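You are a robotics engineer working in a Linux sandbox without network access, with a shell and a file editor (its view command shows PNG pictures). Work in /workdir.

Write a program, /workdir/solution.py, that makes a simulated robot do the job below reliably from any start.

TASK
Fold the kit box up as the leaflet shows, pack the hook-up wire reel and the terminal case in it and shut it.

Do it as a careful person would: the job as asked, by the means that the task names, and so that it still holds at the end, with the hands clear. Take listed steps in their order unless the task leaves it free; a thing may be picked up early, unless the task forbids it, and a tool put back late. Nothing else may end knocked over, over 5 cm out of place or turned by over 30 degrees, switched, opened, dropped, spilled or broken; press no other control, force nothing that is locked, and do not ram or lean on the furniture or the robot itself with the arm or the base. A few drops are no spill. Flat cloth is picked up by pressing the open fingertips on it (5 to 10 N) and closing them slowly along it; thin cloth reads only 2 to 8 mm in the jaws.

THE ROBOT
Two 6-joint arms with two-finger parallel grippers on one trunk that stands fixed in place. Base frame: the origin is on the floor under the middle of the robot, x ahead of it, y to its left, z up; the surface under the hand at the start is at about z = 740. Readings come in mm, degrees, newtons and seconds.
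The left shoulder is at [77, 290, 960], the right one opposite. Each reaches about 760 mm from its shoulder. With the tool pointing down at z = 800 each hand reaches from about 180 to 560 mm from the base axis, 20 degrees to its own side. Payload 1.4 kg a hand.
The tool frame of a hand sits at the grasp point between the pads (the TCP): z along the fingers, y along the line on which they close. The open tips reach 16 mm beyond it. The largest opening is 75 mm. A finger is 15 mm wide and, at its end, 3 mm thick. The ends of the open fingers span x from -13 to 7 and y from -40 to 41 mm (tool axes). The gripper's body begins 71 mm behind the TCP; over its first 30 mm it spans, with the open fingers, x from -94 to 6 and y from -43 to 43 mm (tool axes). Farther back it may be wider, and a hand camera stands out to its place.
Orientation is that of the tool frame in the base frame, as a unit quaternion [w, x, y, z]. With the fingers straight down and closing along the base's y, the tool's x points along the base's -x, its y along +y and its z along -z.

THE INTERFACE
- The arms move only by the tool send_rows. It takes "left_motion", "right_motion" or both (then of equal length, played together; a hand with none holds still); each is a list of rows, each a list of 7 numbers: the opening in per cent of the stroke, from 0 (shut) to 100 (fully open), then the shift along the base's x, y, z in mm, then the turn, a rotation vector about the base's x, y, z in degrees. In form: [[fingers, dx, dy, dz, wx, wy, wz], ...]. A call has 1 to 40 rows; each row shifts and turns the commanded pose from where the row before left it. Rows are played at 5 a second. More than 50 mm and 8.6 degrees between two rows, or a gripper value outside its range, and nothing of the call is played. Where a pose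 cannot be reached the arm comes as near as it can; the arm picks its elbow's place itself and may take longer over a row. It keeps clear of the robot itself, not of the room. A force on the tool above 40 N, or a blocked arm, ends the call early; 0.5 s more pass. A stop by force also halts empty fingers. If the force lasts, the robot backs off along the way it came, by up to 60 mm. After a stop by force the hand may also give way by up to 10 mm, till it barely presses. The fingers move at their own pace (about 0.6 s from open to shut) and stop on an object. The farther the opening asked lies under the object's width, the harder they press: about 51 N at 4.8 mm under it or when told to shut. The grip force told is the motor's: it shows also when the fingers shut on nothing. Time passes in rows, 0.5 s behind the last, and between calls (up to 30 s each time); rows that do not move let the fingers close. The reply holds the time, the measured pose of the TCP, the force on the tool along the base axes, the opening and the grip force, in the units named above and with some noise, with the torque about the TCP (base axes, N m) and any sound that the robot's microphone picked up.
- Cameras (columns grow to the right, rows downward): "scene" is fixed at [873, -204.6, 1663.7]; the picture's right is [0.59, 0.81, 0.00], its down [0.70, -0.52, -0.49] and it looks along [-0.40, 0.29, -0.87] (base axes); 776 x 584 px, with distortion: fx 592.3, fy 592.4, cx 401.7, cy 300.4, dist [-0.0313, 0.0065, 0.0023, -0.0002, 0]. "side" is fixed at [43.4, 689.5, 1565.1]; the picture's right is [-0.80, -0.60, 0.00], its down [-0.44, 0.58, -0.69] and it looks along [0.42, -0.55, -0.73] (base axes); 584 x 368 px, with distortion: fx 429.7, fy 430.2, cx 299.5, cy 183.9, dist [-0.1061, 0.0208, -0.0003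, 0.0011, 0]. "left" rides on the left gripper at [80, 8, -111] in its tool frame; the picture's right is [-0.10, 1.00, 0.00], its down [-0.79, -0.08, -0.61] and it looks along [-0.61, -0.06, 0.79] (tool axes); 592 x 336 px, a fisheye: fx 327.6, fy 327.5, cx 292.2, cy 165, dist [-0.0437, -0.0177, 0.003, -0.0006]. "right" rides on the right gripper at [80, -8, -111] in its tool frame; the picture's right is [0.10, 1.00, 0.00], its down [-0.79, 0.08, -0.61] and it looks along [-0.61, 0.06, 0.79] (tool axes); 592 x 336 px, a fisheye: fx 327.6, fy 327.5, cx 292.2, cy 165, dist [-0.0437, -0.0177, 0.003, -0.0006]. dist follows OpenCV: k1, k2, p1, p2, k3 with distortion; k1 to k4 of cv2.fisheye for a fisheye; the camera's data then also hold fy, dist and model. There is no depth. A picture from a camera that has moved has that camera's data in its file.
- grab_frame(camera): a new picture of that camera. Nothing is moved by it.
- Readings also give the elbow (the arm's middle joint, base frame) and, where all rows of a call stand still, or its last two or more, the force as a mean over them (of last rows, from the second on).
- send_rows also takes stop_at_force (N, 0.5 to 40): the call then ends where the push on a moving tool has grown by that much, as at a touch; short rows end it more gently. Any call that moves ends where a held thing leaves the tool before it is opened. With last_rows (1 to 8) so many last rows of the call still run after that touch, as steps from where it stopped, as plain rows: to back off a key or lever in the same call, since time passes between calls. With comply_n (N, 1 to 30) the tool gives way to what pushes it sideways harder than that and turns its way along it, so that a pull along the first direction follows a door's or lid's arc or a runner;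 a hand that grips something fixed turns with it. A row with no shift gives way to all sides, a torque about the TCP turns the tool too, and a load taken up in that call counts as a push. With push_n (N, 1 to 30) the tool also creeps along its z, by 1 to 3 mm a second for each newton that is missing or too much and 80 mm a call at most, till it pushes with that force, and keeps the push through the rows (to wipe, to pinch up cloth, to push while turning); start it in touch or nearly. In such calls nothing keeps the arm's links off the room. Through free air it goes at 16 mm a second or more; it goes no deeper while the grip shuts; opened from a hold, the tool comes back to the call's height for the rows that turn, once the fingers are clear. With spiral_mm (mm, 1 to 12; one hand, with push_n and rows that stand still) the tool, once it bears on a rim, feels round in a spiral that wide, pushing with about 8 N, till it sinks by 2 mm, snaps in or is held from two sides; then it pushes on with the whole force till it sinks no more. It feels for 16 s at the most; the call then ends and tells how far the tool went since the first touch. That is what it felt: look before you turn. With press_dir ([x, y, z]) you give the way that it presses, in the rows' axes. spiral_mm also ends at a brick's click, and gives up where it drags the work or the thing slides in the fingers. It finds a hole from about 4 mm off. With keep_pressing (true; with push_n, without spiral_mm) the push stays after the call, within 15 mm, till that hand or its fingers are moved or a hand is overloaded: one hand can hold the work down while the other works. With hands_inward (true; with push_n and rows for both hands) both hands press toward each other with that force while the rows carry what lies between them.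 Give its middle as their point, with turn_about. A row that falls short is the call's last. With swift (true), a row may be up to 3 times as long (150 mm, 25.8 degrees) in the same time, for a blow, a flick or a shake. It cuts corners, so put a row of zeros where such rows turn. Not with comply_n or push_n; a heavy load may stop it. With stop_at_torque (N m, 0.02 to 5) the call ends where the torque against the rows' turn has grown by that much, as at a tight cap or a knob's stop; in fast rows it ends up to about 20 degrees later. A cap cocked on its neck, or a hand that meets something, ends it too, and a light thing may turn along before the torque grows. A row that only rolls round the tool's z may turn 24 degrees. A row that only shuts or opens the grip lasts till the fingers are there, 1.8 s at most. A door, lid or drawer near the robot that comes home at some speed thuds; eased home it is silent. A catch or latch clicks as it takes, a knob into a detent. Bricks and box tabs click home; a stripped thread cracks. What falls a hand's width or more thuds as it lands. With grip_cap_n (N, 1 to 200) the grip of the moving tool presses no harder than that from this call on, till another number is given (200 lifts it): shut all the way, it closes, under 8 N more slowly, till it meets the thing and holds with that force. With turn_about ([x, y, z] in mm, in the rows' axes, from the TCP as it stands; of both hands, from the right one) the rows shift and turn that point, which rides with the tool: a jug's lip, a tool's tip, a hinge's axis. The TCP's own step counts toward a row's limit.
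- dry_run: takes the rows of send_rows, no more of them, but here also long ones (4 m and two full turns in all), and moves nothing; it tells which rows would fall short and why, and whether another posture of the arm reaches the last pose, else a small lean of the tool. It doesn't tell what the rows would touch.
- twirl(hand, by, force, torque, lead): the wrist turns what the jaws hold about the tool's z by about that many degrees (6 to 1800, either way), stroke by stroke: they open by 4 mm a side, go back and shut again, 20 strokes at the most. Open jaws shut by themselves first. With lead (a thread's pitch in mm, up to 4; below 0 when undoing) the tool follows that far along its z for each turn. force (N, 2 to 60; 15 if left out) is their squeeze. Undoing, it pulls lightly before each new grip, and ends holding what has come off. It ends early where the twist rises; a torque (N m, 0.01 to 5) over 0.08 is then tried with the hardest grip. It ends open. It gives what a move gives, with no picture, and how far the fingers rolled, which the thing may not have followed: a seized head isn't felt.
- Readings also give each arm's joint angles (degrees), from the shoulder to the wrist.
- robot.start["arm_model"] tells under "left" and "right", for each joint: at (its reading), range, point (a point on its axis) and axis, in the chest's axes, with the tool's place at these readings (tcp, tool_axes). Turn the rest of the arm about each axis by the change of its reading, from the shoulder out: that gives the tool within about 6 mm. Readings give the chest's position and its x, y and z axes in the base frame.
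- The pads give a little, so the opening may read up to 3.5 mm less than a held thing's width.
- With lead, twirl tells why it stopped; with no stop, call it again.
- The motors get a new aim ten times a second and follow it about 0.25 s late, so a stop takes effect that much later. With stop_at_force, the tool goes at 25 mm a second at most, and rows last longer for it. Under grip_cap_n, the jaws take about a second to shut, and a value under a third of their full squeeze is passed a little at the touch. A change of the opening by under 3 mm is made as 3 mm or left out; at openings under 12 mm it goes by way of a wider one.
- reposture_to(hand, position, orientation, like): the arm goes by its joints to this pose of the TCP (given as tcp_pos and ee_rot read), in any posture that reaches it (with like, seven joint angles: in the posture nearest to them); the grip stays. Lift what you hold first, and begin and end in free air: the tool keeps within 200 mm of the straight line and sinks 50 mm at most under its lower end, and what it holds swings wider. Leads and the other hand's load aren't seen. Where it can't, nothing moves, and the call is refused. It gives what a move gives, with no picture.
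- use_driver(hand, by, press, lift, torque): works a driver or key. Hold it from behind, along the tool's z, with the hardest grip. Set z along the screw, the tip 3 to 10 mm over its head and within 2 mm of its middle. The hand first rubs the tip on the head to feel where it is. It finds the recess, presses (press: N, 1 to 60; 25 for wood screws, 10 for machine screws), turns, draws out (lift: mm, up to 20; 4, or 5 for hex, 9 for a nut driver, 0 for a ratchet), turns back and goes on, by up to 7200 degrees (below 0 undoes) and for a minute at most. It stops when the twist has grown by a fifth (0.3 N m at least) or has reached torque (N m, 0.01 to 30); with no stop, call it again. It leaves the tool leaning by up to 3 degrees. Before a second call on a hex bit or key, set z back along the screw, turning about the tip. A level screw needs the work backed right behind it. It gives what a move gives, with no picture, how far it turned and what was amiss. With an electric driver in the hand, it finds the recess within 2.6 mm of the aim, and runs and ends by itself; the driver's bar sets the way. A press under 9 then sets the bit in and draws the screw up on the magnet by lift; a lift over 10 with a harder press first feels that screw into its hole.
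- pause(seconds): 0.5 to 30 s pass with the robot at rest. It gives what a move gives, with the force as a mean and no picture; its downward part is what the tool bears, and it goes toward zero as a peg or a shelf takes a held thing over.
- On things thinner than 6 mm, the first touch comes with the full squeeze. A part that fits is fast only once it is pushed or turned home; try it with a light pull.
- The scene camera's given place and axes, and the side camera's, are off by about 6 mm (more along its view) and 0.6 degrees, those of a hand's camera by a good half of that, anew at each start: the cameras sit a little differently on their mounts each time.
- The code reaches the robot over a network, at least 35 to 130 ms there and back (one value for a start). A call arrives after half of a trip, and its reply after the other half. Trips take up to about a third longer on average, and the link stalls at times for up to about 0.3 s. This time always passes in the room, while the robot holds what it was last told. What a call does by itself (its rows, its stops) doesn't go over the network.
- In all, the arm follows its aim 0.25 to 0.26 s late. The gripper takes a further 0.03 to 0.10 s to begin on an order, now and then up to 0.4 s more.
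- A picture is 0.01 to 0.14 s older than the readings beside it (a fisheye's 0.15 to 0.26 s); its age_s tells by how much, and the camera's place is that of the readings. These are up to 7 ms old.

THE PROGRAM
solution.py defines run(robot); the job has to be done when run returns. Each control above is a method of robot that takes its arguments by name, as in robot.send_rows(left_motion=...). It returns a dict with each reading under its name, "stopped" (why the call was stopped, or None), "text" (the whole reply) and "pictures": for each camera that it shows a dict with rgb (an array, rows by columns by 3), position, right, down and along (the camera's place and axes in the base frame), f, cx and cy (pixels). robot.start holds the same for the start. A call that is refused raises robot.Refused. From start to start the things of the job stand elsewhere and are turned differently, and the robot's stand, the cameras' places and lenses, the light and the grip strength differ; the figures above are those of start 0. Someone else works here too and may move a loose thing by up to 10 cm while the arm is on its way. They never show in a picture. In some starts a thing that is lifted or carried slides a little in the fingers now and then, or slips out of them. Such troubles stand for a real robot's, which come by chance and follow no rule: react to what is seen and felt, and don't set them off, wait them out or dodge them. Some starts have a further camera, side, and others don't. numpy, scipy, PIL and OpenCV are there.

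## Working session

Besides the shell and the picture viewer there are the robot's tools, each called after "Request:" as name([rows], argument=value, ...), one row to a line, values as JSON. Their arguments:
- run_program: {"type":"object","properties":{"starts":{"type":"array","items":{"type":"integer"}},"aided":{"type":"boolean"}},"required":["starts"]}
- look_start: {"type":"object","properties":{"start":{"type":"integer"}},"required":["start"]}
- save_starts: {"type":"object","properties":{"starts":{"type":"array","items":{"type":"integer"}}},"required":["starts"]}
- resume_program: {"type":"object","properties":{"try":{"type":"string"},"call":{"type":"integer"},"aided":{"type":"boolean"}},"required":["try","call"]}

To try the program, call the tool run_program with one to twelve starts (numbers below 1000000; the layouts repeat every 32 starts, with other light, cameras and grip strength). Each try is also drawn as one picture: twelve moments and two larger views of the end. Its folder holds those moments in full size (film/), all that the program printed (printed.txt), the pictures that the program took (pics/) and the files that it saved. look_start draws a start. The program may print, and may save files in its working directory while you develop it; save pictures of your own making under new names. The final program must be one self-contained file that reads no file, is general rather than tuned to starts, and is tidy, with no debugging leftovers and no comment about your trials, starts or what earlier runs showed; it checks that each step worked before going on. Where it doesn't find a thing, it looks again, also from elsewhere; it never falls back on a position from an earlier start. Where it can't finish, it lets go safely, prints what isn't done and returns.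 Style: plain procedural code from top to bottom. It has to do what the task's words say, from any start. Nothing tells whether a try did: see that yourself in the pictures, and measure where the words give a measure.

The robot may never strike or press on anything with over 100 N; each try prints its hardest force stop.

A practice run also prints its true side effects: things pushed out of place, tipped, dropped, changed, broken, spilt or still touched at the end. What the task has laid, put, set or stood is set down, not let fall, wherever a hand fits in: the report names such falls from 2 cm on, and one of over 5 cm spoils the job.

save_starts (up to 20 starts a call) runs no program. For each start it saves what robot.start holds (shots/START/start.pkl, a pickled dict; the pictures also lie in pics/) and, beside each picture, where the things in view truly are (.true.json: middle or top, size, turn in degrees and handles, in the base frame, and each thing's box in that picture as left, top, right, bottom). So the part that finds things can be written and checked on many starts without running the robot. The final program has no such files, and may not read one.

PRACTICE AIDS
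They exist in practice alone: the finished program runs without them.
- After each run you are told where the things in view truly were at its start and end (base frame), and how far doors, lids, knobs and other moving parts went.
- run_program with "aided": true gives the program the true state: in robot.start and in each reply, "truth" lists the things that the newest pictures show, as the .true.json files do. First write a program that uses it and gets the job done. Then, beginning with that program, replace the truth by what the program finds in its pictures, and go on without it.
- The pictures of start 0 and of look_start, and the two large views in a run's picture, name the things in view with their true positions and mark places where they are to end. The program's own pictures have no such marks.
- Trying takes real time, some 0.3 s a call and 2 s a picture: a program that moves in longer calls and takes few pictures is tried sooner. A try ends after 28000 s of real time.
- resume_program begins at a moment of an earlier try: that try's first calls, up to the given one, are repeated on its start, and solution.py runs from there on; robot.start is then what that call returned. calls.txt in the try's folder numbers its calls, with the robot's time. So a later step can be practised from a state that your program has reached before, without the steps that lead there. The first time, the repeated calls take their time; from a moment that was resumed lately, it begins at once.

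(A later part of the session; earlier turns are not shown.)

```bash
cd /workdir && cat exp.py; cat dev.py; cat solution.py; cat last.sh
```

```text
import task
from task import *
from dev import show, truth, say, keep, D, use_truth
def off(h):
    q=read_joints(h); qc=inverse(h,*S.arm[h].sent,q)[0]; p,R=read_pose(h)
    say('      dq',qc-q,'dp',np.linalg.norm(S.arm[h].sent[0]-S.arm[h].sent[1]@TIP-p+R@TIP).round(),'dR',np.linalg.norm(turn_of(S.arm[h].sent[1]@R.T)).round(1))
def st(h,tag,*w,cam='scene',**k):
    task.move({h:list(w)},rest=1,**k); task.probe(tag)

def tip_tray(h, end, angle, back):
    out = 90 - fold(part(h, "side"))
    R = ry(-back) @ lean(out=out)
    grip, crease = vec(42 * end, 81.5 + 14 * sin(out), 14), vec(66.6 * end, 81.5, 1.5)
    def tipped(a, width=0, force=0, torque=0, height=0):
        Q = ry(a * end)
        lever, F = Q @ (grip - crease), vec(0, 0, -force)
        return way(crease + lever + [0, height * sin(out), height], Q @ R, width, F, torque=np.cross(-lever / 1000, F) + [0, end * torque, 0], side=h)
    task.move({h: [tipped(0, 26, height=110), tipped(0, 26, height=50)]}, spin=8, rest=1)
    task.move({h: [tipped(0, 26)]}, speed=10)
    task.move({h: [tipped(0)]}, rest=4)
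    task.probe('pinched')
    st(h,'10',tipped(0,0,10), tipped(10,0,10,.3),spin=4)
    for a in range(25,angle+1,20):
        st(h,str(a),tipped(a-7,0,10,.3), tipped(a,0,10,.3),spin=4)
    st(h,'back',*[tipped(a,0,3) for a in np.linspace(angle,0,7)],spin=5)
    st(h,'open',tipped(0),tipped(0,26),tipped(0,26),tipped(0,26,height=10),tipped(0,26,height=110))
def tip_front():
    task.move({LEFT:[park(LEFT)]})
    tip_tray(RIGHT,-1,45,-12)

def shift_tray(h, to):
    out = 90 - fold(part(h, "side"))
    R = lean(out=out, back=10)
    def at(width, height=0):
        return way(vec(0, 81.5 + (20 + height) * sin(out), 20 + height), R, width, side=h)
    task.move({h: [at(26, 100), at(26, 50)]}, spin=8)
    task.move({h: [at(26)]}, speed=10)
    task.move({h: [at(0)]}, rest=4)
    w=[at(0,3)]; S.x[BOX]=to
    task.move({h: w+[at(0,3),at(0)]}, speed=6,rest=1)
    task.move({h: [at(26),at(26),at(26,10),at(26,100)]},rest=1)
    doubt_box(2,1); task.look(h)
def shift(): shift_tray(RIGHT,vec(452,0,0))

def on_inner(wall, top, inner, r):
    a = np.cumsum([wall, top, inner])
    normal = vec(sin(a[2]), 0, cos(a[2]))
    return vec(-66.6 - cos(a) @ [48, 6.9, r], 22, 1.5 + sin(a) @ [48, 6.9, r]) - 1.5 * normal, normal

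def roll():
    h = LEFT
    start = fold("front wall")
    def tip(wall, top, inner, force, width=52, gap=0):
        slope = wall + top + inner
        tilt = np.interp(slope, [20, 60, 170, 240], [14, 22, 18, 3])
        point, normal = on_inner(wall, top, inner, 30)
        if slope < 85:
            point = on_inner(wall, top, inner, 44.5)[0] + 14.5 * vec(sin(tilt - 17), 0, -cos(tilt - 17))
        radial = vec(-normal[2], 0, normal[0])
        back = np.interp(slope, [160, 200], [3, 0])
        return way(point - [back + gap, 0, -2 * (slope > 130)], ry(-tilt) @ ACROSS, width,
                   force * (normal - radial * np.interp(slope, [20, 65], [1.1, 0])), finger=1, side=h)
    p, *rest = tip(start, 0, 0, 0, 14, gap=8)
    task.move({h: [way(vec(-120, 60, 120), ACROSS, 14, side=h)]}, spin=8)
    press_base(-h, force=20)
    task.move({h: [(p + [0, 0, 60], *rest), (p, *rest)]}, speed=15)
    for stage in ([(start, 0, 0, 0, 14), (start+10, 4, 4, 1.3, 14), (45, 8, 8, 2.3, 14), (60, 8, 8, 2.3, 14), (75, 8, 8, 2.4, 14), (88, 8, 8, 2.7, 26)], [(90, 15, 10, 4.2, 38), (90, 35, 12, 4.2)], [(90, 55, 12, 4.2), (90, 75, 12, 4.2)],
                  [(90, 92, 14, 4.5)], [(90, 93, 30, 4.5, 48)], [(90, 93, 50, 4.5, 40)]):
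        task.move({h: [tip(*a) for a in stage]}, speed=5, rest=1)
        task.probe(str(stage[-1]))
    lift_off(-h)
    task.move({-h: [park(-h)]})
def lock():
    h = LEFT
    def jaws(width, z=14, mid=None, down=0):
        return way(vec(-68.5 + width / 2 if mid is None else mid, 10, z), lean(roll=90), width, (0, 0, -down), side=h)
    task.move({h: [jaws(38, 24, down=2), jaws(36, 14, down=2)]}, speed=4, spin=4, rest=1); task.probe("deep")
    task.move({h: [jaws(24, down=2), jaws(16, down=2), jaws(0, mid=-63)]}, speed=2, rest=4)
    task.probe("squeezed")
    task.move({h: [jaws(0, mid=-63)]}, rest=4, grip_cap_n=18)
    task.probe("capped")
    for d in (10,20,30):
        task.move({h: [jaws(0, mid=-63, down=d)]}, rest=3)
        task.probe(f"down{d}")
    task.move({h: [jaws(0, 10, mid=-63)]}, rest=2, grip_cap_n=200)
    task.move({h: [jaws(30, 10, mid=-63)]}, rest=2)
    task.move({h: [jaws(30, 110, mid=-63)]}, rest=1)
    task.probe("free")

def click():
    h = LEFT
    def tip(z, down=0):
        return way(vec(-61, 0, z), DOWN, 0, (0, 0, -down), side=h)
    task.move({h: [tip(110), tip(65)]}, spin=8)
    task.move({h: [tip(53)]}, speed=4)
    for d in (10,18,26,33):
        task.move({h: [tip(52, d)]}, rest=2); show('',h); truth('left')
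    task.move({h: [tip(52), tip(110)]}, rest=1); truth('left')


def on_lid(h, name, spot, R, wall, lid, tab, width, force=(0, 0, 0), bend=0, tilt=0, off=0, finger=0):
    """A waypoint that rides on a wing or the flap; spot and R are given for the flat blank's left half."""
    k, angles = PARTS.index(name), np.zeros(len(PARTS))
    angles[[PARTS.index("back wall"), PARTS.index("lid"), k]] = wall, lid, tab
    Rs, ts = panel_frames(angles)
    R = Rs[k] @ ry(90) @ R
    return way(ts[k] + Rs[k] @ spot - off * R[:, 2], R, width, force, finger, bend * Rs[k] @ CREASE_AXIS[k] - [0, tilt, 0], side=h)

def on_wing(h, wall, lid, wing, width, **load):
    return on_lid(h, "left lid wing", vec(198, 102, 0), lean(out=38, roll=90), wall, lid, wing, width, **load)

def at_side(h, width, height=0, down=0):
    return way(vec(-28, 81.5, 24 + height), lean(back=20), width, (0, 0, -down), side=h)

def raise_back():
    h = RIGHT
    for k in NAME: resync(k)
    task.move({h: [park(h)], -h: [at_side(-h, 26, 100)]}, spin=8)
    task.move({-h: [at_side(-h, 26, 45)]}, rest=1); task.look(-h)
    task.move({-h: [at_side(-h, 26)]}, speed=10)
    task.move({-h: [at_side(-h, 0)]}, rest=4)
    lifted = at_side(-h, 0, 15)
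    S.x[BOX] = 410, 0, 0
    task.move({-h: [lifted, at_side(-h, 0, 48)]}, speed=10, rest=1)
    task.probe('lifted')
    def hook(wall, push, width=45, off=0, height=0):
        slope = wall + 3 * push
        R = rz(np.interp(slope, [0, 45, 90], [30, 20, 0])) @ lean(out=np.interp(slope, [0, 45, 90], [120, 85, 45]), roll=90)
        p, *rest = on_lid(h, "left lid wing", vec(200, 117, -1.5), R, wall, 3 * push, 2 * push, width, push * vec(-sin(slope), 0, cos(slope)), off=off - 18, finger=1)
        return (p + [0, 0, height], *rest)
    task.move({h: [hook(0, 0, off=40, height=110), hook(0, 0, off=35, height=48)]}, spin=8)
    task.move({h: [hook(0, 0, height=36)]}, speed=10, rest=1)
    task.probe('under')
    task.move({h: [hook(5, 1.5, height=26), hook(14, 2.6)], -h: [at_side(-h, 0, 26), at_side(-h, 0)]}, speed=6)
    task.move({-h: [at_side(-h, 0, down=10)]}, rest=1)
    task.probe('down')
    for w in (45, 70, 90):
        task.move({h: [hook(w - 14, 2), hook(w - 7, 2), hook(w, 2)]}, speed=12, rest=1)
        task.probe(str(w))
    task.move({h: [on_wing(h, 90, 2, 0, 10, finger=1, force=(-2, 0, 0)), on_wing(h, 90, 2, 0, 0, force=(-1, 0, -2))]}, rest=4)
    task.probe('pinched')
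    task.move({-h: [at_side(-h, 0), at_side(-h, 26), at_side(-h, 26), at_side(-h, 26, 10), way(vec(-50, 130, 150), lean(out=15, back=15), 50)]}, rest=1)
    expect("back wall", 88, 3); expect("lid", 2, 3); doubt_box(3, 2)
    task.look(-h, WIDE); task.probe('held')

WALL, LID = 50, 46

def clamp(h, wall, lid, wing, push=0, spare=0, off=0, width=None):
    """The near fingertip on a wing's outer face and the far finger behind the lid."""
    tip = vec(114.5 + 72, 77 + 29 * cos(wing) + 4 * sin(wing), 29 * sin(wing) - 1.5 * cos(wing))
    width = max(0, tip[2] + 1.5 + spare) if width is None else width
    return on_lid(h, "lid", tip, lean(out=68, roll=90), wall, lid, lid, width, (0, -push, 0), off=off, finger=-1)

def fold_wing(h, held):
    arc = np.linspace(0, 131, 10)[1:]
    task.move({h: [on_wing(h, WALL, LID, a, 0, force=(1, 0, -1.5), bend=0.16) for a in arc], -h: [held(force=(-1, 0, -1.5))] * len(arc)}, spin=6, rest=1)
    task.probe('twisted')
    S.robot.pause(seconds=6)
    task.move({h: [on_wing(h, WALL, LID, a, 0) for a in (115, 96, 78)], -h: [held()] * 3}, spin=6)
    task.move({h: [on_wing(h, WALL, LID, 78, 24, off=d) for d in (0, 0, 45)]}, speed=15)
    task.move({h: [clamp(h, WALL, LID, 55, spare=10, off=40), clamp(h, WALL, LID, 70, spare=7, off=10)]}, spin=8, rest=1)
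    task.probe('regrip')
    for stage in ([(78, 0.5, 7), (90, 2, 5)], [(110, 3.5, 3), (125, 2.5, 0)], [(140, 1.5, 0), (155, 0.5, 0)]):
        task.move({h: [clamp(h, WALL, LID, *s) for s in stage], -h: [held(force=(0, -s[1], -1.5)) for s in stage]}, speed=5, rest=1)
        task.probe(str(stage[-1]))
    task.move({h: [clamp(h, WALL, LID, 170, width=8), clamp(h, WALL, LID, 176, width=0)], -h: [held()] * 2}, rest=4)
    task.probe('squeezed')

def fold_wings():
    h = LEFT
    task.move({h: [way(vec(40, 190, 190), lean(out=38, roll=90), 50), on_wing(h, 88, 2, 0, 50, off=55)]}, spin=8)
    task.move({h: [on_wing(h, 88, 2, 0, 50)]}, speed=12)
    task.move({h: [on_wing(h, 88, 2, 0, 0)]}, rest=4)
    task.probe('both')
    for stages in (((80, 15), (70, 35)), ((64, 55), (58, 76))):
        task.move({h: [on_wing(h, *s, 0, 0, force=(0.3, 0, -3.5), tilt=0.1) for s in stages] for h in NAME}, speed=10, spin=5, rest=1)
        task.probe(str(stages[-1]))
    S.robot.pause(seconds=6)
    task.move({h: [on_wing(h, WALL, a, 0, 0) for a in (60, LID)] for h in NAME}, speed=10, spin=5, rest=1)
    task.probe('rest')
    fold_wing(LEFT, lambda force=(0, 0, -1.5): on_wing(RIGHT, WALL, LID, -6, 0, force=force))
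    fold_wing(RIGHT, lambda force=(0, 0, -1.5): clamp(LEFT, WALL, LID, 176, -force[1], width=0))

def unclamp(h):
    task.move({h: [clamp(h, WALL, LID, a, spare=3) for a in (160, 140, 120, 100)] + [clamp(h, WALL, LID, 95, spare=14, off=d) for d in (10, 60)]}, speed=10, rest=1)

def fold_flap():
    h = LEFT
    unclamp(h); task.probe('unclamped')
    def flap(share, angle, width=0, **load):
        return on_lid(h, "lid flap", vec(250, 32, 0), lean(out=50, roll=90), WALL, LID - 18 * share, angle, width, **load)
    def lid(share):
        return clamp(-h, WALL, LID - 18 * share, 176, width=0)
    task.move({h: [flap(0, 0, 50, off=90), flap(0, 0, 50, off=50)]}, spin=8)
    task.move({h: [flap(0, 0, 50)]}, speed=12)
    task.move({h: [flap(0, 0)]}, rest=4)
    task.probe('flap pinched')
    task.move({h: [flap(t, 90 * t, bend=0.22) for t in np.linspace(0, 1, 7)[1:]], -h: [lid(t) for t in np.linspace(0, 1, 7)[1:]]}, spin=5, rest=1)
    task.probe('90')
    S.robot.pause(seconds=6)
    task.move({h: [flap(0.5, 70), flap(0, 52)], -h: [lid(0.5), lid(0)]}, spin=5)
    task.move({h: [flap(0, 52, 30, off=d) for d in (0, 0, 0, 70)]}, speed=15, rest=1)
    unclamp(-h)
    for p, a in (("back wall", 52), ("lid", 44), ("left lid wing", 100), ("right lid wing", 100), ("lid flap", 52)): expect(p, a, 6)
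    task.probe('free')
    task.move({h: [way(vec(-40, 130, 200), lean(out=10, back=25), 75, side=h)] for h in NAME}, spin=8, rest=1)
    doubt_box(5, 3)
    for h in NAME: task.look(h, WIDE)

def resync(h):
    p, R = S.arm[h].sent
    x, y, z, w = Rotation.from_matrix(R).as_quat()
    S.reply = S.robot.reposture_to(hand=NAME[h], position=(p - R @ TIP).tolist(), orientation=[w, x, y, z], like=S.reply[NAME[h] + "_joint angles"])
def sync():
    for h in NAME:
        resync(h); show('sync', h)
    truth('scene', 'side', 'left', 'right'); use_truth(True)

def lid_point(wall, lid, flap, along, down=0):
    """A point on the outer face of the lid or, with down, of its flap; and the direction into that face."""
    a = np.cumsum([wall, lid, flap])
    slope = a[2] if down else a[1]
    normal = vec(-sin(slope), 0, cos(slope))
    return vec(66.6 + cos(a) @ [48, along, down], 0, 1.5 + sin(a) @ [48, along, down]) - 1.5 * normal, normal

def bracket(wall, lid, forward=0, down=0, gap=0, aside=0, shift=0):
    """The open right hand with one finger behind the back wall and the other on the lid."""
    on_top, normal = lid_point(wall, lid, 0, 37)
    rear = vec(66.6 + 48 * cos(wall) + 5.5, 18, 48 * sin(wall) - 3.5)
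    front = on_top - 4.5 * normal + [0, 1, 0]
    y = unit(rear - front)
    z = unit([0, y[2], -y[1]])
    push, press = forward * vec(-1, -0.15, 0), down * normal
    return way((rear + front) / 2 + [gap + shift, aside, 0], np.c_[np.cross(y, z), y, z], min(75, np.linalg.norm(rear - front)), push + press,
               torque=np.cross((rear - front) / 2000, push - press), side=RIGHT)

def lower_lid():
    h = LEFT
    wall0, lid0 = fold("back wall"), fold("lid")
    def hold(down=0, height=0):
        return way(vec(-63 - height, 0, 54 + height), ry(-38) @ lean(out=20, roll=90), 0, (0, 0, -down))
    task.move({h: [hold(height=50), hold(height=10)], -h: [way(vec(60, 170, 130), lean(out=50), 60, side=-h), bracket(wall0, lid0, gap=20, aside=110)]}, spin=8)
    task.move({h: [hold(), hold(8)]}, speed=5)
    task.move({-h: [bracket(wall0, lid0, gap=14)]}, rest=1); task.probe('behind')
    for stage in ([(wall0, lid0), (58, lid0, 1.2), (72, lid0, 1.7)], [(82, lid0, 2), (90, lid0 + 2, 2.5)], [(88, 55, 1, 1.3)], [(86, 58, 0, 1.6)]):
        task.move({-h: [bracket(*s) for s in stage]}, speed=6, rest=1); task.probe(str(stage[-1]))
    expect("back wall", 85, 3); expect("lid", 60, 5); doubt_box(3, 2)
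    task.move({h: [hold(), hold(height=25), way(vec(-80, 110, 110), lean(out=35, back=20, roll=50), 75)]}, spin=8, rest=1)
    task.look(h, WIDE)

def tuck_flap():
    h = LEFT
    truth('scene'); use_truth(True)
    flap0 = fold("lid flap")
    R = ry(-15) @ lean(out=40, roll=90)
    def sweep(flap, force=0, gap=0, height=0):
        edge = lid_point(86, 68, flap, 123, 40)[0]
        return way(edge + [-3.5 - gap, 3, height - 6], R, 0, force * vec(1, -0.15, -0.25))
    task.move({h: [sweep(flap0, gap=30, height=30), sweep(flap0, gap=12)], -h: [bracket(86, 62, 0, 2), bracket(86, 68, 0, 2.3)]}, spin=8, rest=1); task.probe('ready')
    for stage in ([(flap0, 0), (62, 2), (75, 2.8)], [(90, 3.7), (104, 4.5)]):
        task.move({h: [sweep(*s) for s in stage], -h: [bracket(86, 68, s[1], 2.3) for s in stage]}, speed=4, rest=1)
        task.probe(str(stage[-1]))
    for lid, down in ((74, 8), (80, 10)):
        task.move({h: [sweep(102, 4.3)], -h: [bracket(87, lid, 4.3, down)]}, speed=3, spin=2, rest=1)
        task.probe(f'lid {lid}')
    task.move({h: [sweep(102, gap=14, height=2), sweep(102, gap=40, height=30)], -h: [bracket(87, 80, 0, 8)] * 2}, speed=10, rest=1); task.probe('off')
    task.move({-h: [bracket(89, 90, 0, 13)]}, speed=3, spin=2, rest=2); task.probe('pressed')
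    S.robot.pause(seconds=6)
    task.move({-h: [bracket(89, 90), bracket(89, 80, gap=10)]}, rest=2); task.probe('end')
    lift_off(-h); task.probe('free')
    task.move({h: [park(h)] for h in NAME})
    S.robot.pause(seconds=25); truth('scene', 'side')
"""dev harness: logging, checkpoints, truth"""
import pickle,os,sys,time,traceback,copy
import numpy as np, cv2
import core
from core import *
np.set_printoptions(precision=1,suppress=True,linewidth=250)
D=SimpleNamespace(n=0,truth={},tn={},cams=[],t0=time.time())
def say(*a):
    with open('out.txt','a') as f: print(*a,file=f)
class Proxy:
    def __init__(s,r): s.r=r; s.start=r.start; s.Refused=r.Refused
    def __getattr__(s,k):
        f=getattr(s.r,k)
        def g(**kw):
            r=f(**kw); D.n+=1
            for t in r.get('truth',[]) if k=='grab_frame' else []: D.truth[t['name']]=t; D.tn[t['name']]=D.n
            if k!='grab_frame':
                extra=[l[:260] for l in r['text'].split('\n') if not l.startswith(('time','left_','right_','chest','left joints','right joints','stops so far'))]
                if extra: say(f'[{D.n}] !!',extra)
                if 'out of reach' in r['text'] and D.strict: raise RuntimeError('short')
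            return r
        return g
def short(p): return ''.join(w[0] for w in p.split())
def tangles(since=0):
    return {n[8:]:t['now'] for n,t in D.truth.items() if 'now' in t and D.tn[n]>=since}
def tbox():
    b=D.truth['kit box']; return np.array([*b['centre'][:2],b['yaw']+90])
def truth(*cams,tag=''):
    n0=D.n+1
    for c in cams or ('scene',): keep(core.picture(c),tag)
    b=D.truth.get('kit box',{})
    T={short(k):v for k,v in sorted(tangles(n0).items())}; T['box']=(*b.get('centre'),b.get('yaw',0)+90,b.get('tilt'))
    say(f'      T',' '.join(f'{k}={v}' for k,v in T.items() if np.abs(np.subtract(v,D.said.get(k,0))).max()>0.7)); D.said.update({k:v for k,v in T.items() if np.abs(np.subtract(v,D.said.get(k,0))).max()>0.7})
def keep(cam,tag):
    c={k:v for k,v in cam.items() if k not in('soft','rgb')}
    D.cams.append(dict(n=D.n,tag=tag,cam=c,x=S.x.copy(),P=S.P.copy(),slack={h:a.slack.copy() for h,a in S.arm.items()},ang=tangles(D.n),truth={k:v for k,v in D.truth.items() if D.tn[k]==D.n},reply={k:v for k,v in S.reply.items() if k not in('pictures','truth','text','arm_model')}))
def show(tag,*hs):
    o=f'[{D.n}] {tag}'; c,B=box_frame()
    for h in hs:
        p,R=true_pose(h,read_joints(h))
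        o+=f' {NAME[h][0]}: tip{B.T@(p-c)} lag{lag(h)} F{B.T@np.array(S.reply[NAME[h]+"_contact_force"])} w{width_of(h)}'
    say(o)
def use_truth(box=False):
    for p,a in tangles().items(): expect(p,a,0.5)
    if box:
        for i,v in enumerate(tbox()): believe(30+i,v,0.7)
def checkpoint(name):
    st={k:v for k,v in vars(S).items() if k not in('robot','reply')}
    st['reply']={k:v for k,v in S.reply.items() if k not in('pictures','truth')}
    pickle.dump((D.n,st,D.truth,D.tn),open(f'ck_{name}.pkl','wb')); say(f'== checkpoint {name} call {D.n} t={S.reply["time"]} cpu={time.process_time():.0f}')
def run_steps(robot,steps,resume=None,stop=None):
    robot=Proxy(robot); names=[f.__name__ for f in steps]; first=0
    if resume:
        run,name=resume[:2]; D.n,st,D.truth,D.tn=pickle.load(open(f'/workdir/runs/{run}/ck_{name}.pkl','rb')); vars(S).update(st); S.robot=robot
        first=names.index(resume[2]) if len(resume)>2 else names.index(name)+1
    else:
        set_up(robot)
        for t in robot.start.get('truth',[]): D.truth[t['name']]=t; D.tn[t['name']]=0
    try:
        for f in steps[first:]:
            f(); checkpoint(f.__name__)
            if f.__name__==stop: break
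    except Exception: say(traceback.format_exc()[-900:])
    pickle.dump((D.cams,S.arm),open('cams.pkl','wb'))
def draw(cam,eye,axes,angles,s=2):
    im=cv2.resize(cam['rgb'][...,::-1],None,fx=s,fy=s,interpolation=cv2.INTER_CUBIC)
    for p in edges_in_view(cam,eye,axes,angles).px: cv2.circle(im,tuple(np.int32((p+.5)*s*16-8)),18,(0,0,255),-1,shift=4)
    return im
def hook(task):
    """logs every look; with D.fix the true crease angles replace the seen ones"""
    def lk(h,*a,**kw):
        x0,P0=S.x.copy(),S.P.copy(); cam=core.look(h,*a,**kw); keep(cam,'look'); D.cams[-1].update(x0=x0,P0=P0)
        T=tangles(D.n); sd=np.sqrt(np.diag(S.P))[FOLD]
        o=' '.join(f'{short(p)}={fold(p):.0f}~{sd[k]:.0f}/{T.get(p,"?")}' for k,p in enumerate(PARTS) if sd[k]>0.6 or abs(fold(p)-T.get(p,fold(p)))>1 or np.sqrt(np.diag(P0))[FOLD][k]>2)
        say(f'[{D.n}]   look {NAME[h][0]} {len(cam["matched"])}/{len(cam["expected"])} box',S.x[BOX],'err',S.x[BOX]-tbox() if D.tn.get('kit box')==D.n else '',o)
        if D.fix:
            for p,a in T.items():
                if abs(fold(p)-a)>1: expect(p,a,0.5)
        return cam
    def probe(tag): show(tag,*[h for h in NAME if S.arm[h].wrench[2]>-13 and true_pose(h,S.arm[h].q)[0][2]<920]); truth('scene',tag=tag)
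    task.look=lk; task.probe=probe; task.note=lambda t,*h: show('  '+t,*h)
D.fix=True; D.strict=True; D.said={}
import sys; sys.path.insert(0,'/workdir')
from dev import *
import task, exp
hook(task)
def fixb(): truth('scene'); use_truth(True)
def run(robot):
    run_steps(robot,[fixb,exp.lower_lid,exp.tuck_flap],resume=('040_start0','fold_flap','fixb'))
#!/bin/bash
d=/workdir/runs/$(ls /workdir/runs | tail -1); echo $d; python3 -c "
import sys,re
t=open('$d/out.txt').read().replace('\n      T',' T'); t=re.sub(r'\[ +','[',t); t=re.sub(r' +',' ',t)
print('\n'.join(l[:${1:-250}] for l in t.split('\n')))"
```

```bash
cd /workdir && ./last.sh 260; ls runs/044_start0 runs/044_start0/film runs/044_start0/pics; ls runs/040_start0/pics | tail -8; cat shots/0/pics/000_scene.true.json | head -c 3500
```

```text
/workdir/runs/044_start0
 T bw=44.4 fw=89.4 iw=88.9 lbe=88.0 llw=103.4 ls=91.4 l=45.3 lf=50.6 rbe=85.7 rlw=103.6 rs=89.2 wt=90.3 box=(410.0, -5.0, 741.0, -12.0, 0)
== checkpoint fixb call 324 t=518.1 cpu=1
[327] behind l: tip[-65.8 -1.7 54.6] lag[-2.8 -1.7 0.6] F[-3.3 -0.2 9.7] w0.0 r: tip[120.1 -9.1 50.1] lag[-0.6 0.4 -0.9] F[-1.7 -0.5 1.6] w45.6 T rfe=89.6 box=(412.0, -6.0, 741.0, -12.0, 0)
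[329] (72, np.float64(45.3), 1.7) l: tip[-65.6 -1.8 54.6] lag[-2.6 -1.8 0.6] F[-4. 1. 10.6] w0.0 r: tip[77.1 -10.1 59.9] lag[-1.3 -0.6 -2.6] F[2.6 0.3 -1.6] w45.6 T bw=79.5 lbe=89.2 l=44.3 rbe=88.8
[331] (90, np.float64(47.3), 2.5) l: tip[-65.8 -1.8 54.4] lag[-2.8 -1.8 0.4] F[-6.3 -0. 12.1] w0.0 r: tip[60.7 -10.2 61. ] lag[2.9 -0.7 -0.8] F[5.9 0.8 -2.6] w48.7 T bw=90.5 fw=90.5 lbe=90.0 l=53.1 rbe=90.0 rfe=90.4 box=(412.0, -6.0, 742.0, -12.0, 1)
[333] (88, 55, 1, 1.3) l: tip[-65.6 -1.7 54.6] lag[-2.6 -1.7 0.6] F[-3. 0.4 9.7] w0.0 r: tip[59.8 -10.1 58.1] lag[1.7 -0.6 -2.4] F[2. 0.9 -1.1] w48.7 T l=59.2 rfe=89.7 box=(412.0, -6.0, 742.0, -12.0, 0)
[335] (86, 58, 0, 1.6) l: tip[-65.6 -1.7 54.5] lag[-2.6 -1.7 0.5] F[-3.6 0.4 10.2] w0.0 r: tip[59.7 -10.7 57.5] lag[0.2 -1.2 -2.7] F[0.1 -0.8 0.2] w48.7 T box=(412.0, -6.0, 741.0, -12.0, 0)
[338] look l 49/227 box [413.7 -5.4 -14.6] err [51.7 -17.4 2.4] rbe=86~0/87.1 bw=81~2/57.4 l=54~2/48.9
== checkpoint lower_lid call 338 t=537.2 cpu=1 T bw=57.4 fw=89.4 lbe=88.4 l=48.9 rbe=87.1 box=(362.0, 12.0, 741.0, -17.0, 0)
[340] ready l: tip[-96.1 5.3 80. ] lag[-3.1 2.3 -2. ] F[-1.3 -0.6 0.9] w0.0 r: tip[50.4 -15.8 47.9] lag[-7. -6.3 -9.8] F[-0.4 -1. -0.7] w48.7 T bw=54.0 box=(299.0, 34.0, 741.0, -21.0, 0)
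[342] (75, 2.8) l: tip[-54.3 0.2 77.2] lag[17.1 -2.8 9.2] F[-1.3 0.1 0.8] w0.0 r: tip[35.3 -14.8 46.4] lag[-22.1 -5.3 -11.3] F[0.5 -0.3 0. ] w48.7 T bw=53.2 l=47.4 box=(283.0, 41.0, 741.0, -22.0, 0)
[344] (104, 4.5) l: tip[-24.8 -0.5 75.1] lag[29.1 -3.5 16.6] F[-2.1 0.2 0.4] w0.0 r: tip[23. -16.3 44.9] lag[-34.4 -6.8 -12.8] F[0.7 -0.1 -0.6] w48.7 T bw=46.4 l=41.2 lf=46.9 rbe=86.0 box=(268.0, 56.0, 741.0, -29.0, 0)
[346] lid 74 l: tip[-25.1 -0.2 77.3] lag[30.2 -3.2 18.4] F[1.6 0.2 -1.1] w0.0 r: tip[-5.7 -37.7 21.7] lag[-61. -28.2 -34. ] F[-0.6 -0.9 3. ] w48.4 T bw=41.3 l=39.5 box=(251.0, 73.0, 741.0, -38.0, 0)
[348] lid 80 l: tip[-25.2 -0.2 77.3] lag[30.1 -3.2 18.4] F[1.2 -0.7 -0.8] w0.0 r: tip[-6.3 -38.3 20. ] lag[-60.9 -28.8 -34. ] F[0.5 0.1 2.5] w48.4 T box=(251.0, 75.0, 741.0, -39.0, 0)
[350] off l: tip[-95.5 3.4 90.2] lag[-0.3 0.4 1.4] F[2. -0.7 -0.4] w0.0 r: tip[-3.5 -39.6 18.6] lag[-58. -30.1 -35.4] F[-4.1 -0.8 3.4] w48.0 T 
[352] pressed l: tip[-95.6 3.5 90.5] lag[-0.3 0.5 1.7] F[0.3 -0.3 -0.4] w0.0 r: tip[6.7 -42.1 13.7] lag[-45. -32.6 -36.6] F[-4.4 0.4 8. ] w48.0 T 
[355] end l: tip[-96.6 3.5 90.4] lag[-1.4 0.5 1.6] F[0.4 0.3 -0.7] w0.0 r: tip[62. -10.8 52.6] lag[-0.6 -1.3 -0.9] F[0.9 1.6 -0.2] w48.7 T 
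[357] free l: tip[-96.7 3.5 90.4] lag[-1.5 0.5 1.6] F[0.7 -0.6 0.2] w0.0 r: tip[63.6 -10.8 143.3] lag[1. -1.3 -0.1] F[-0.3 0.7 -0.9] w48.7 T T 
== checkpoint tuck_flap call 362 t=568.4 cpu=2

runs/044_start0:
calls.txt
cams.pkl
ck_fixb.pkl
ck_lower_lid.pkl
ck_tuck_flap.pkl
film
film.png
out.txt
pics
printed.txt
solution.py

runs/044_start0/film:
00_519s.png
01_527s.png
02_530s.png
03_532s.png
04_537s.png
05_543s.png
06_545s.png
07_548s.png
08_553s.png
09_564s.png
10_594s.png
11_594s.png

runs/044_start0/pics:
376_right.json
376_right.png
377_scene.json
377_scene.png
381_scene.json
381_scene.png
383_scene.json
383_scene.png
385_scene.json
385_scene.png
387_scene.json
387_scene.png
389_scene.json
389_scene.png
391_left.json
391_left.png
392_scene.json
392_scene.png
394_scene.json
394_scene.png
396_scene.json
396_scene.png
398_scene.json
398_scene.png
400_scene.json
400_scene.png
402_scene.json
402_scene.png
404_scene.json
404_scene.png
406_scene.json
406_scene.png
409_scene.json
409_scene.png
411_scene.json
411_scene.png
415_scene.json
415_scene.png
416_side.json
416_side.png
361_scene.json
361_scene.png
366_scene.json
366_scene.png
368_left.json
368_left.png
369_right.json
369_right.png
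{"time_s": 0.0, "things": [{"name": "kit box", "centre": [400.0, -46.0, 741.0], "size": [163.0, 133.0, 3.0], "yaw": -103.0, "tilt": 0, "foot_top_z": [740.0, 743.0], "box": [259, 279, 373, 375]}, {"name": "hook-up wire reel", "centre": [387.0, -248.0, 749.0], "size": [52.0, 52.0, 18.0], "yaw": -128.0, "tilt": 0, "foot_top_z": [740.0, 758.0], "box": [191, 365, 225, 398]}, {"name": "kit box inside", "top": [401.0, -46.0, 743.0], "size": [136.0, 96.0], "yaw": -103.0}, {"name": "terminal case", "centre": [378.0, 189.0, 749.0], "size": [58.0, 40.0, 18.0], "yaw": -97.0, "tilt": 0, "foot_top_z": [740.0, 758.0], "box": [395, 232, 432, 265]}, {"name": "kit box right front ear", "centre": [287.0, -129.0, 741.0], "handles": [[265.0, -120.0, 741.0]], "moves": "turns", "axis": [0.22, 0.98, 0.0], "pivot": [315.0, -136.0, 741.0], "now": -0.0, "shut_open": [90.0, 0.0], "box": [229, 287, 258, 322]}, {"name": "kit box left front ear", "centre": [333.0, 77.0, 741.0], "handles": [[308.0, 73.0, 741.0]], "moves": "turns", "axis": [0.22, 0.98, 0.0], "pivot": [361.0, 71.0, 741.0], "now": -0.0, "shut_open": [90.0, 0.0], "box": [335, 249, 368, 280]}, {"name": "kit box right side", "centre": [377.0, -149.0, 741.0], "moves": "turns", "axis": [-0.98, 0.22, 0.0], "pivot": [382.0, -126.0, 741.0], "now": -0.0, "shut_open": [90.0, 0.0], "box": [234, 312, 283, 384]}, {"name": "kit box front wall", "centre": [311.0, -26.0, 741.0], "moves": "turns", "axis": [0.22, 0.98, 0.0], "pivot": [335.0, -31.0, 741.0], "now": -0.0, "shut_open": [90.0, 0.0], "box": [251, 259, 345, 311]}, {"name": "kit box wall top", "centre": [284.0, -20.0, 741.0], "moves": "turns", "axis": [0.22, 0.98, 0.0], "pivot": [288.0, -21.0, 741.0], "now": -0.0, "shut_open": [90.0, 0.0], "box": [252, 257, 334, 289]}, {"name": "kit box inner wall",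 "centre": [258.0, -14.0, 741.0], "handles": [[243.0, -11.0, 741.0]], "moves": "turns", "axis": [0.22, 0.98, 0.0], "pivot": [281.0, -20.0, 741.0], "now": 0.0, "shut_open": [90.0, 0.0], "box": [246, 239, 332, 286]}, {"name": "kit box left side", "centre": [423.0, 57.0, 741.0], "moves": "turns", "axis": [0.98, -0.22, 0.0], "pivot": [418.0, 34.0, 741.0], "now": -0.0, "shut_open": [90.0, 0.0], "box": [345, 271, 397, 337]}, {"name": "kit box right back ear", "centre": [465.0, -169.0, 741.0], "handles": [[486.0, -169.0, 741.0]], "moves": "turns", "axis": [-0.22, -0.98, 0.0], "pivot": [438.0, -163.0, 741.0], "now": 0.0, "shut_open": [90.0, 0.0], "box": [256, 373, 291, 409]}, {"name": "kit box back wall", "centre": [488.0, -66.0, 741.0], "moves": "turns", "axis": [-0.22, -0.98, 0.0], "pivot": [465.0, -60.0, 741.0], "now": -0.0, "shut_open": [90.0, 0.0], "box": [283, 339, 383, 399]}, {"name": "kit box left back ear", "centre": [511.0, 37.0, 741.0], "handles": [[529.0, 23.0, 741.0]], "moves": "turns", "axis": [-0.22, -0.98, 0.0], "pivot": [485.0, 44.0, 741.0], "now": 0.0, "shut_open": [90.0, 0.0], "box": [374, 327, 403, 363]}, {"name": "kit box right lid wing", "centre": [554.0, -178.0, 741.0], "handles": [[562.0, -194.0, 741.0]], "moves": "turns", "axis": [-0.98, 0.22, 0.0], "pivot": [555.0, -160.0, 741.0], "now": 0.0, "shut_open": [90.0, 0.0], "box": [282, 401, 319, 464]}, {"name": "kit box lid", "centre": [572.0, -84.0, 741.0], "moves": "turns", "axis": [-0.22, -0.98, 0.0], "pivot": [512.0, -71.0, 741.0], "now": -0.0, "shut_open": [90.0, 0.0], "box": [294, 363, 411, 467]}]}
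```

View /workdir/start0/pics/000_scene.png

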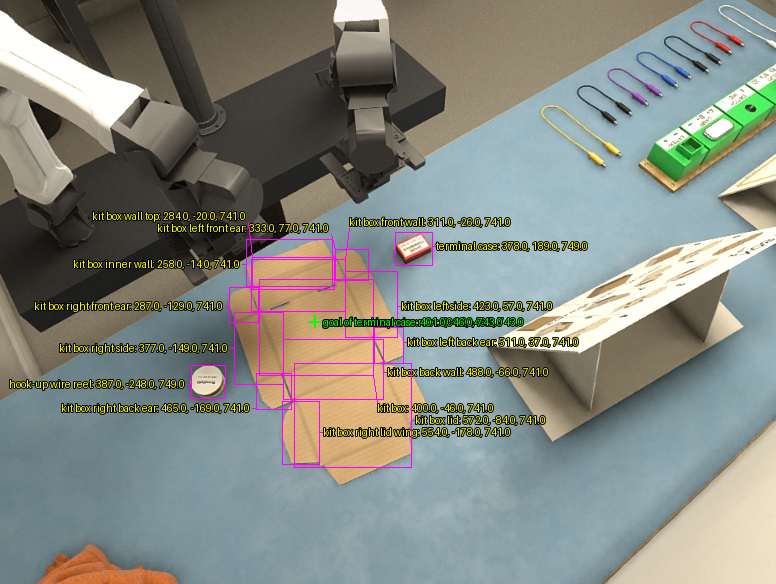

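```bash
cd /workdir && cat mont.py; python3 - <<'E'
import cv2,numpy as np
fs=['377_scene','383_scene','389_scene','392_scene']
ims=[cv2.resize(cv2.imread(f'runs/044_start0/pics/{f}.png')[190:450,200:480],None,fx=2,fy=2,interpolation=cv2.INTER_CUBIC) for f in fs]
cv2.imwrite('v.png',np.vstack([np.hstack(ims[:2]),np.hstack(ims[2:])]))
E
```

```text
import sys, cv2, numpy as np
def mont(files, out, cols=4, w=None, labels=None):
    ims=[cv2.imread(f) if isinstance(f,str) else f for f in files]
    if w is None: w=ims[0].shape[1]
    ims=[cv2.resize(i,(w,int(i.shape[0]*w/i.shape[1])),interpolation=cv2.INTER_AREA if w<i.shape[1] else cv2.INTER_CUBIC) for i in ims]
    h=max(i.shape[0] for i in ims)
    rows=(len(ims)+cols-1)//cols
    M=np.zeros((rows*h,cols*w,3),np.uint8)
    for k,i in enumerate(ims):
        r,c=divmod(k,cols); M[r*h:r*h+i.shape[0],c*w:(c+1)*w]=i
        t=labels[k] if labels else (files[k].split('/')[-1] if isinstance(files[k],str) else str(k))
        cv2.putText(M,str(t),(c*w+4,r*h+16),0,0.5,(0,0,0),3); cv2.putText(M,str(t),(c*w+4,r*h+16),0,0.5,(0,255,255),1)
    cv2.imwrite(out,M)
if __name__=='__main__':
    mont(sys.argv[4:],sys.argv[1],int(sys.argv[2]),int(sys.argv[3]))
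```

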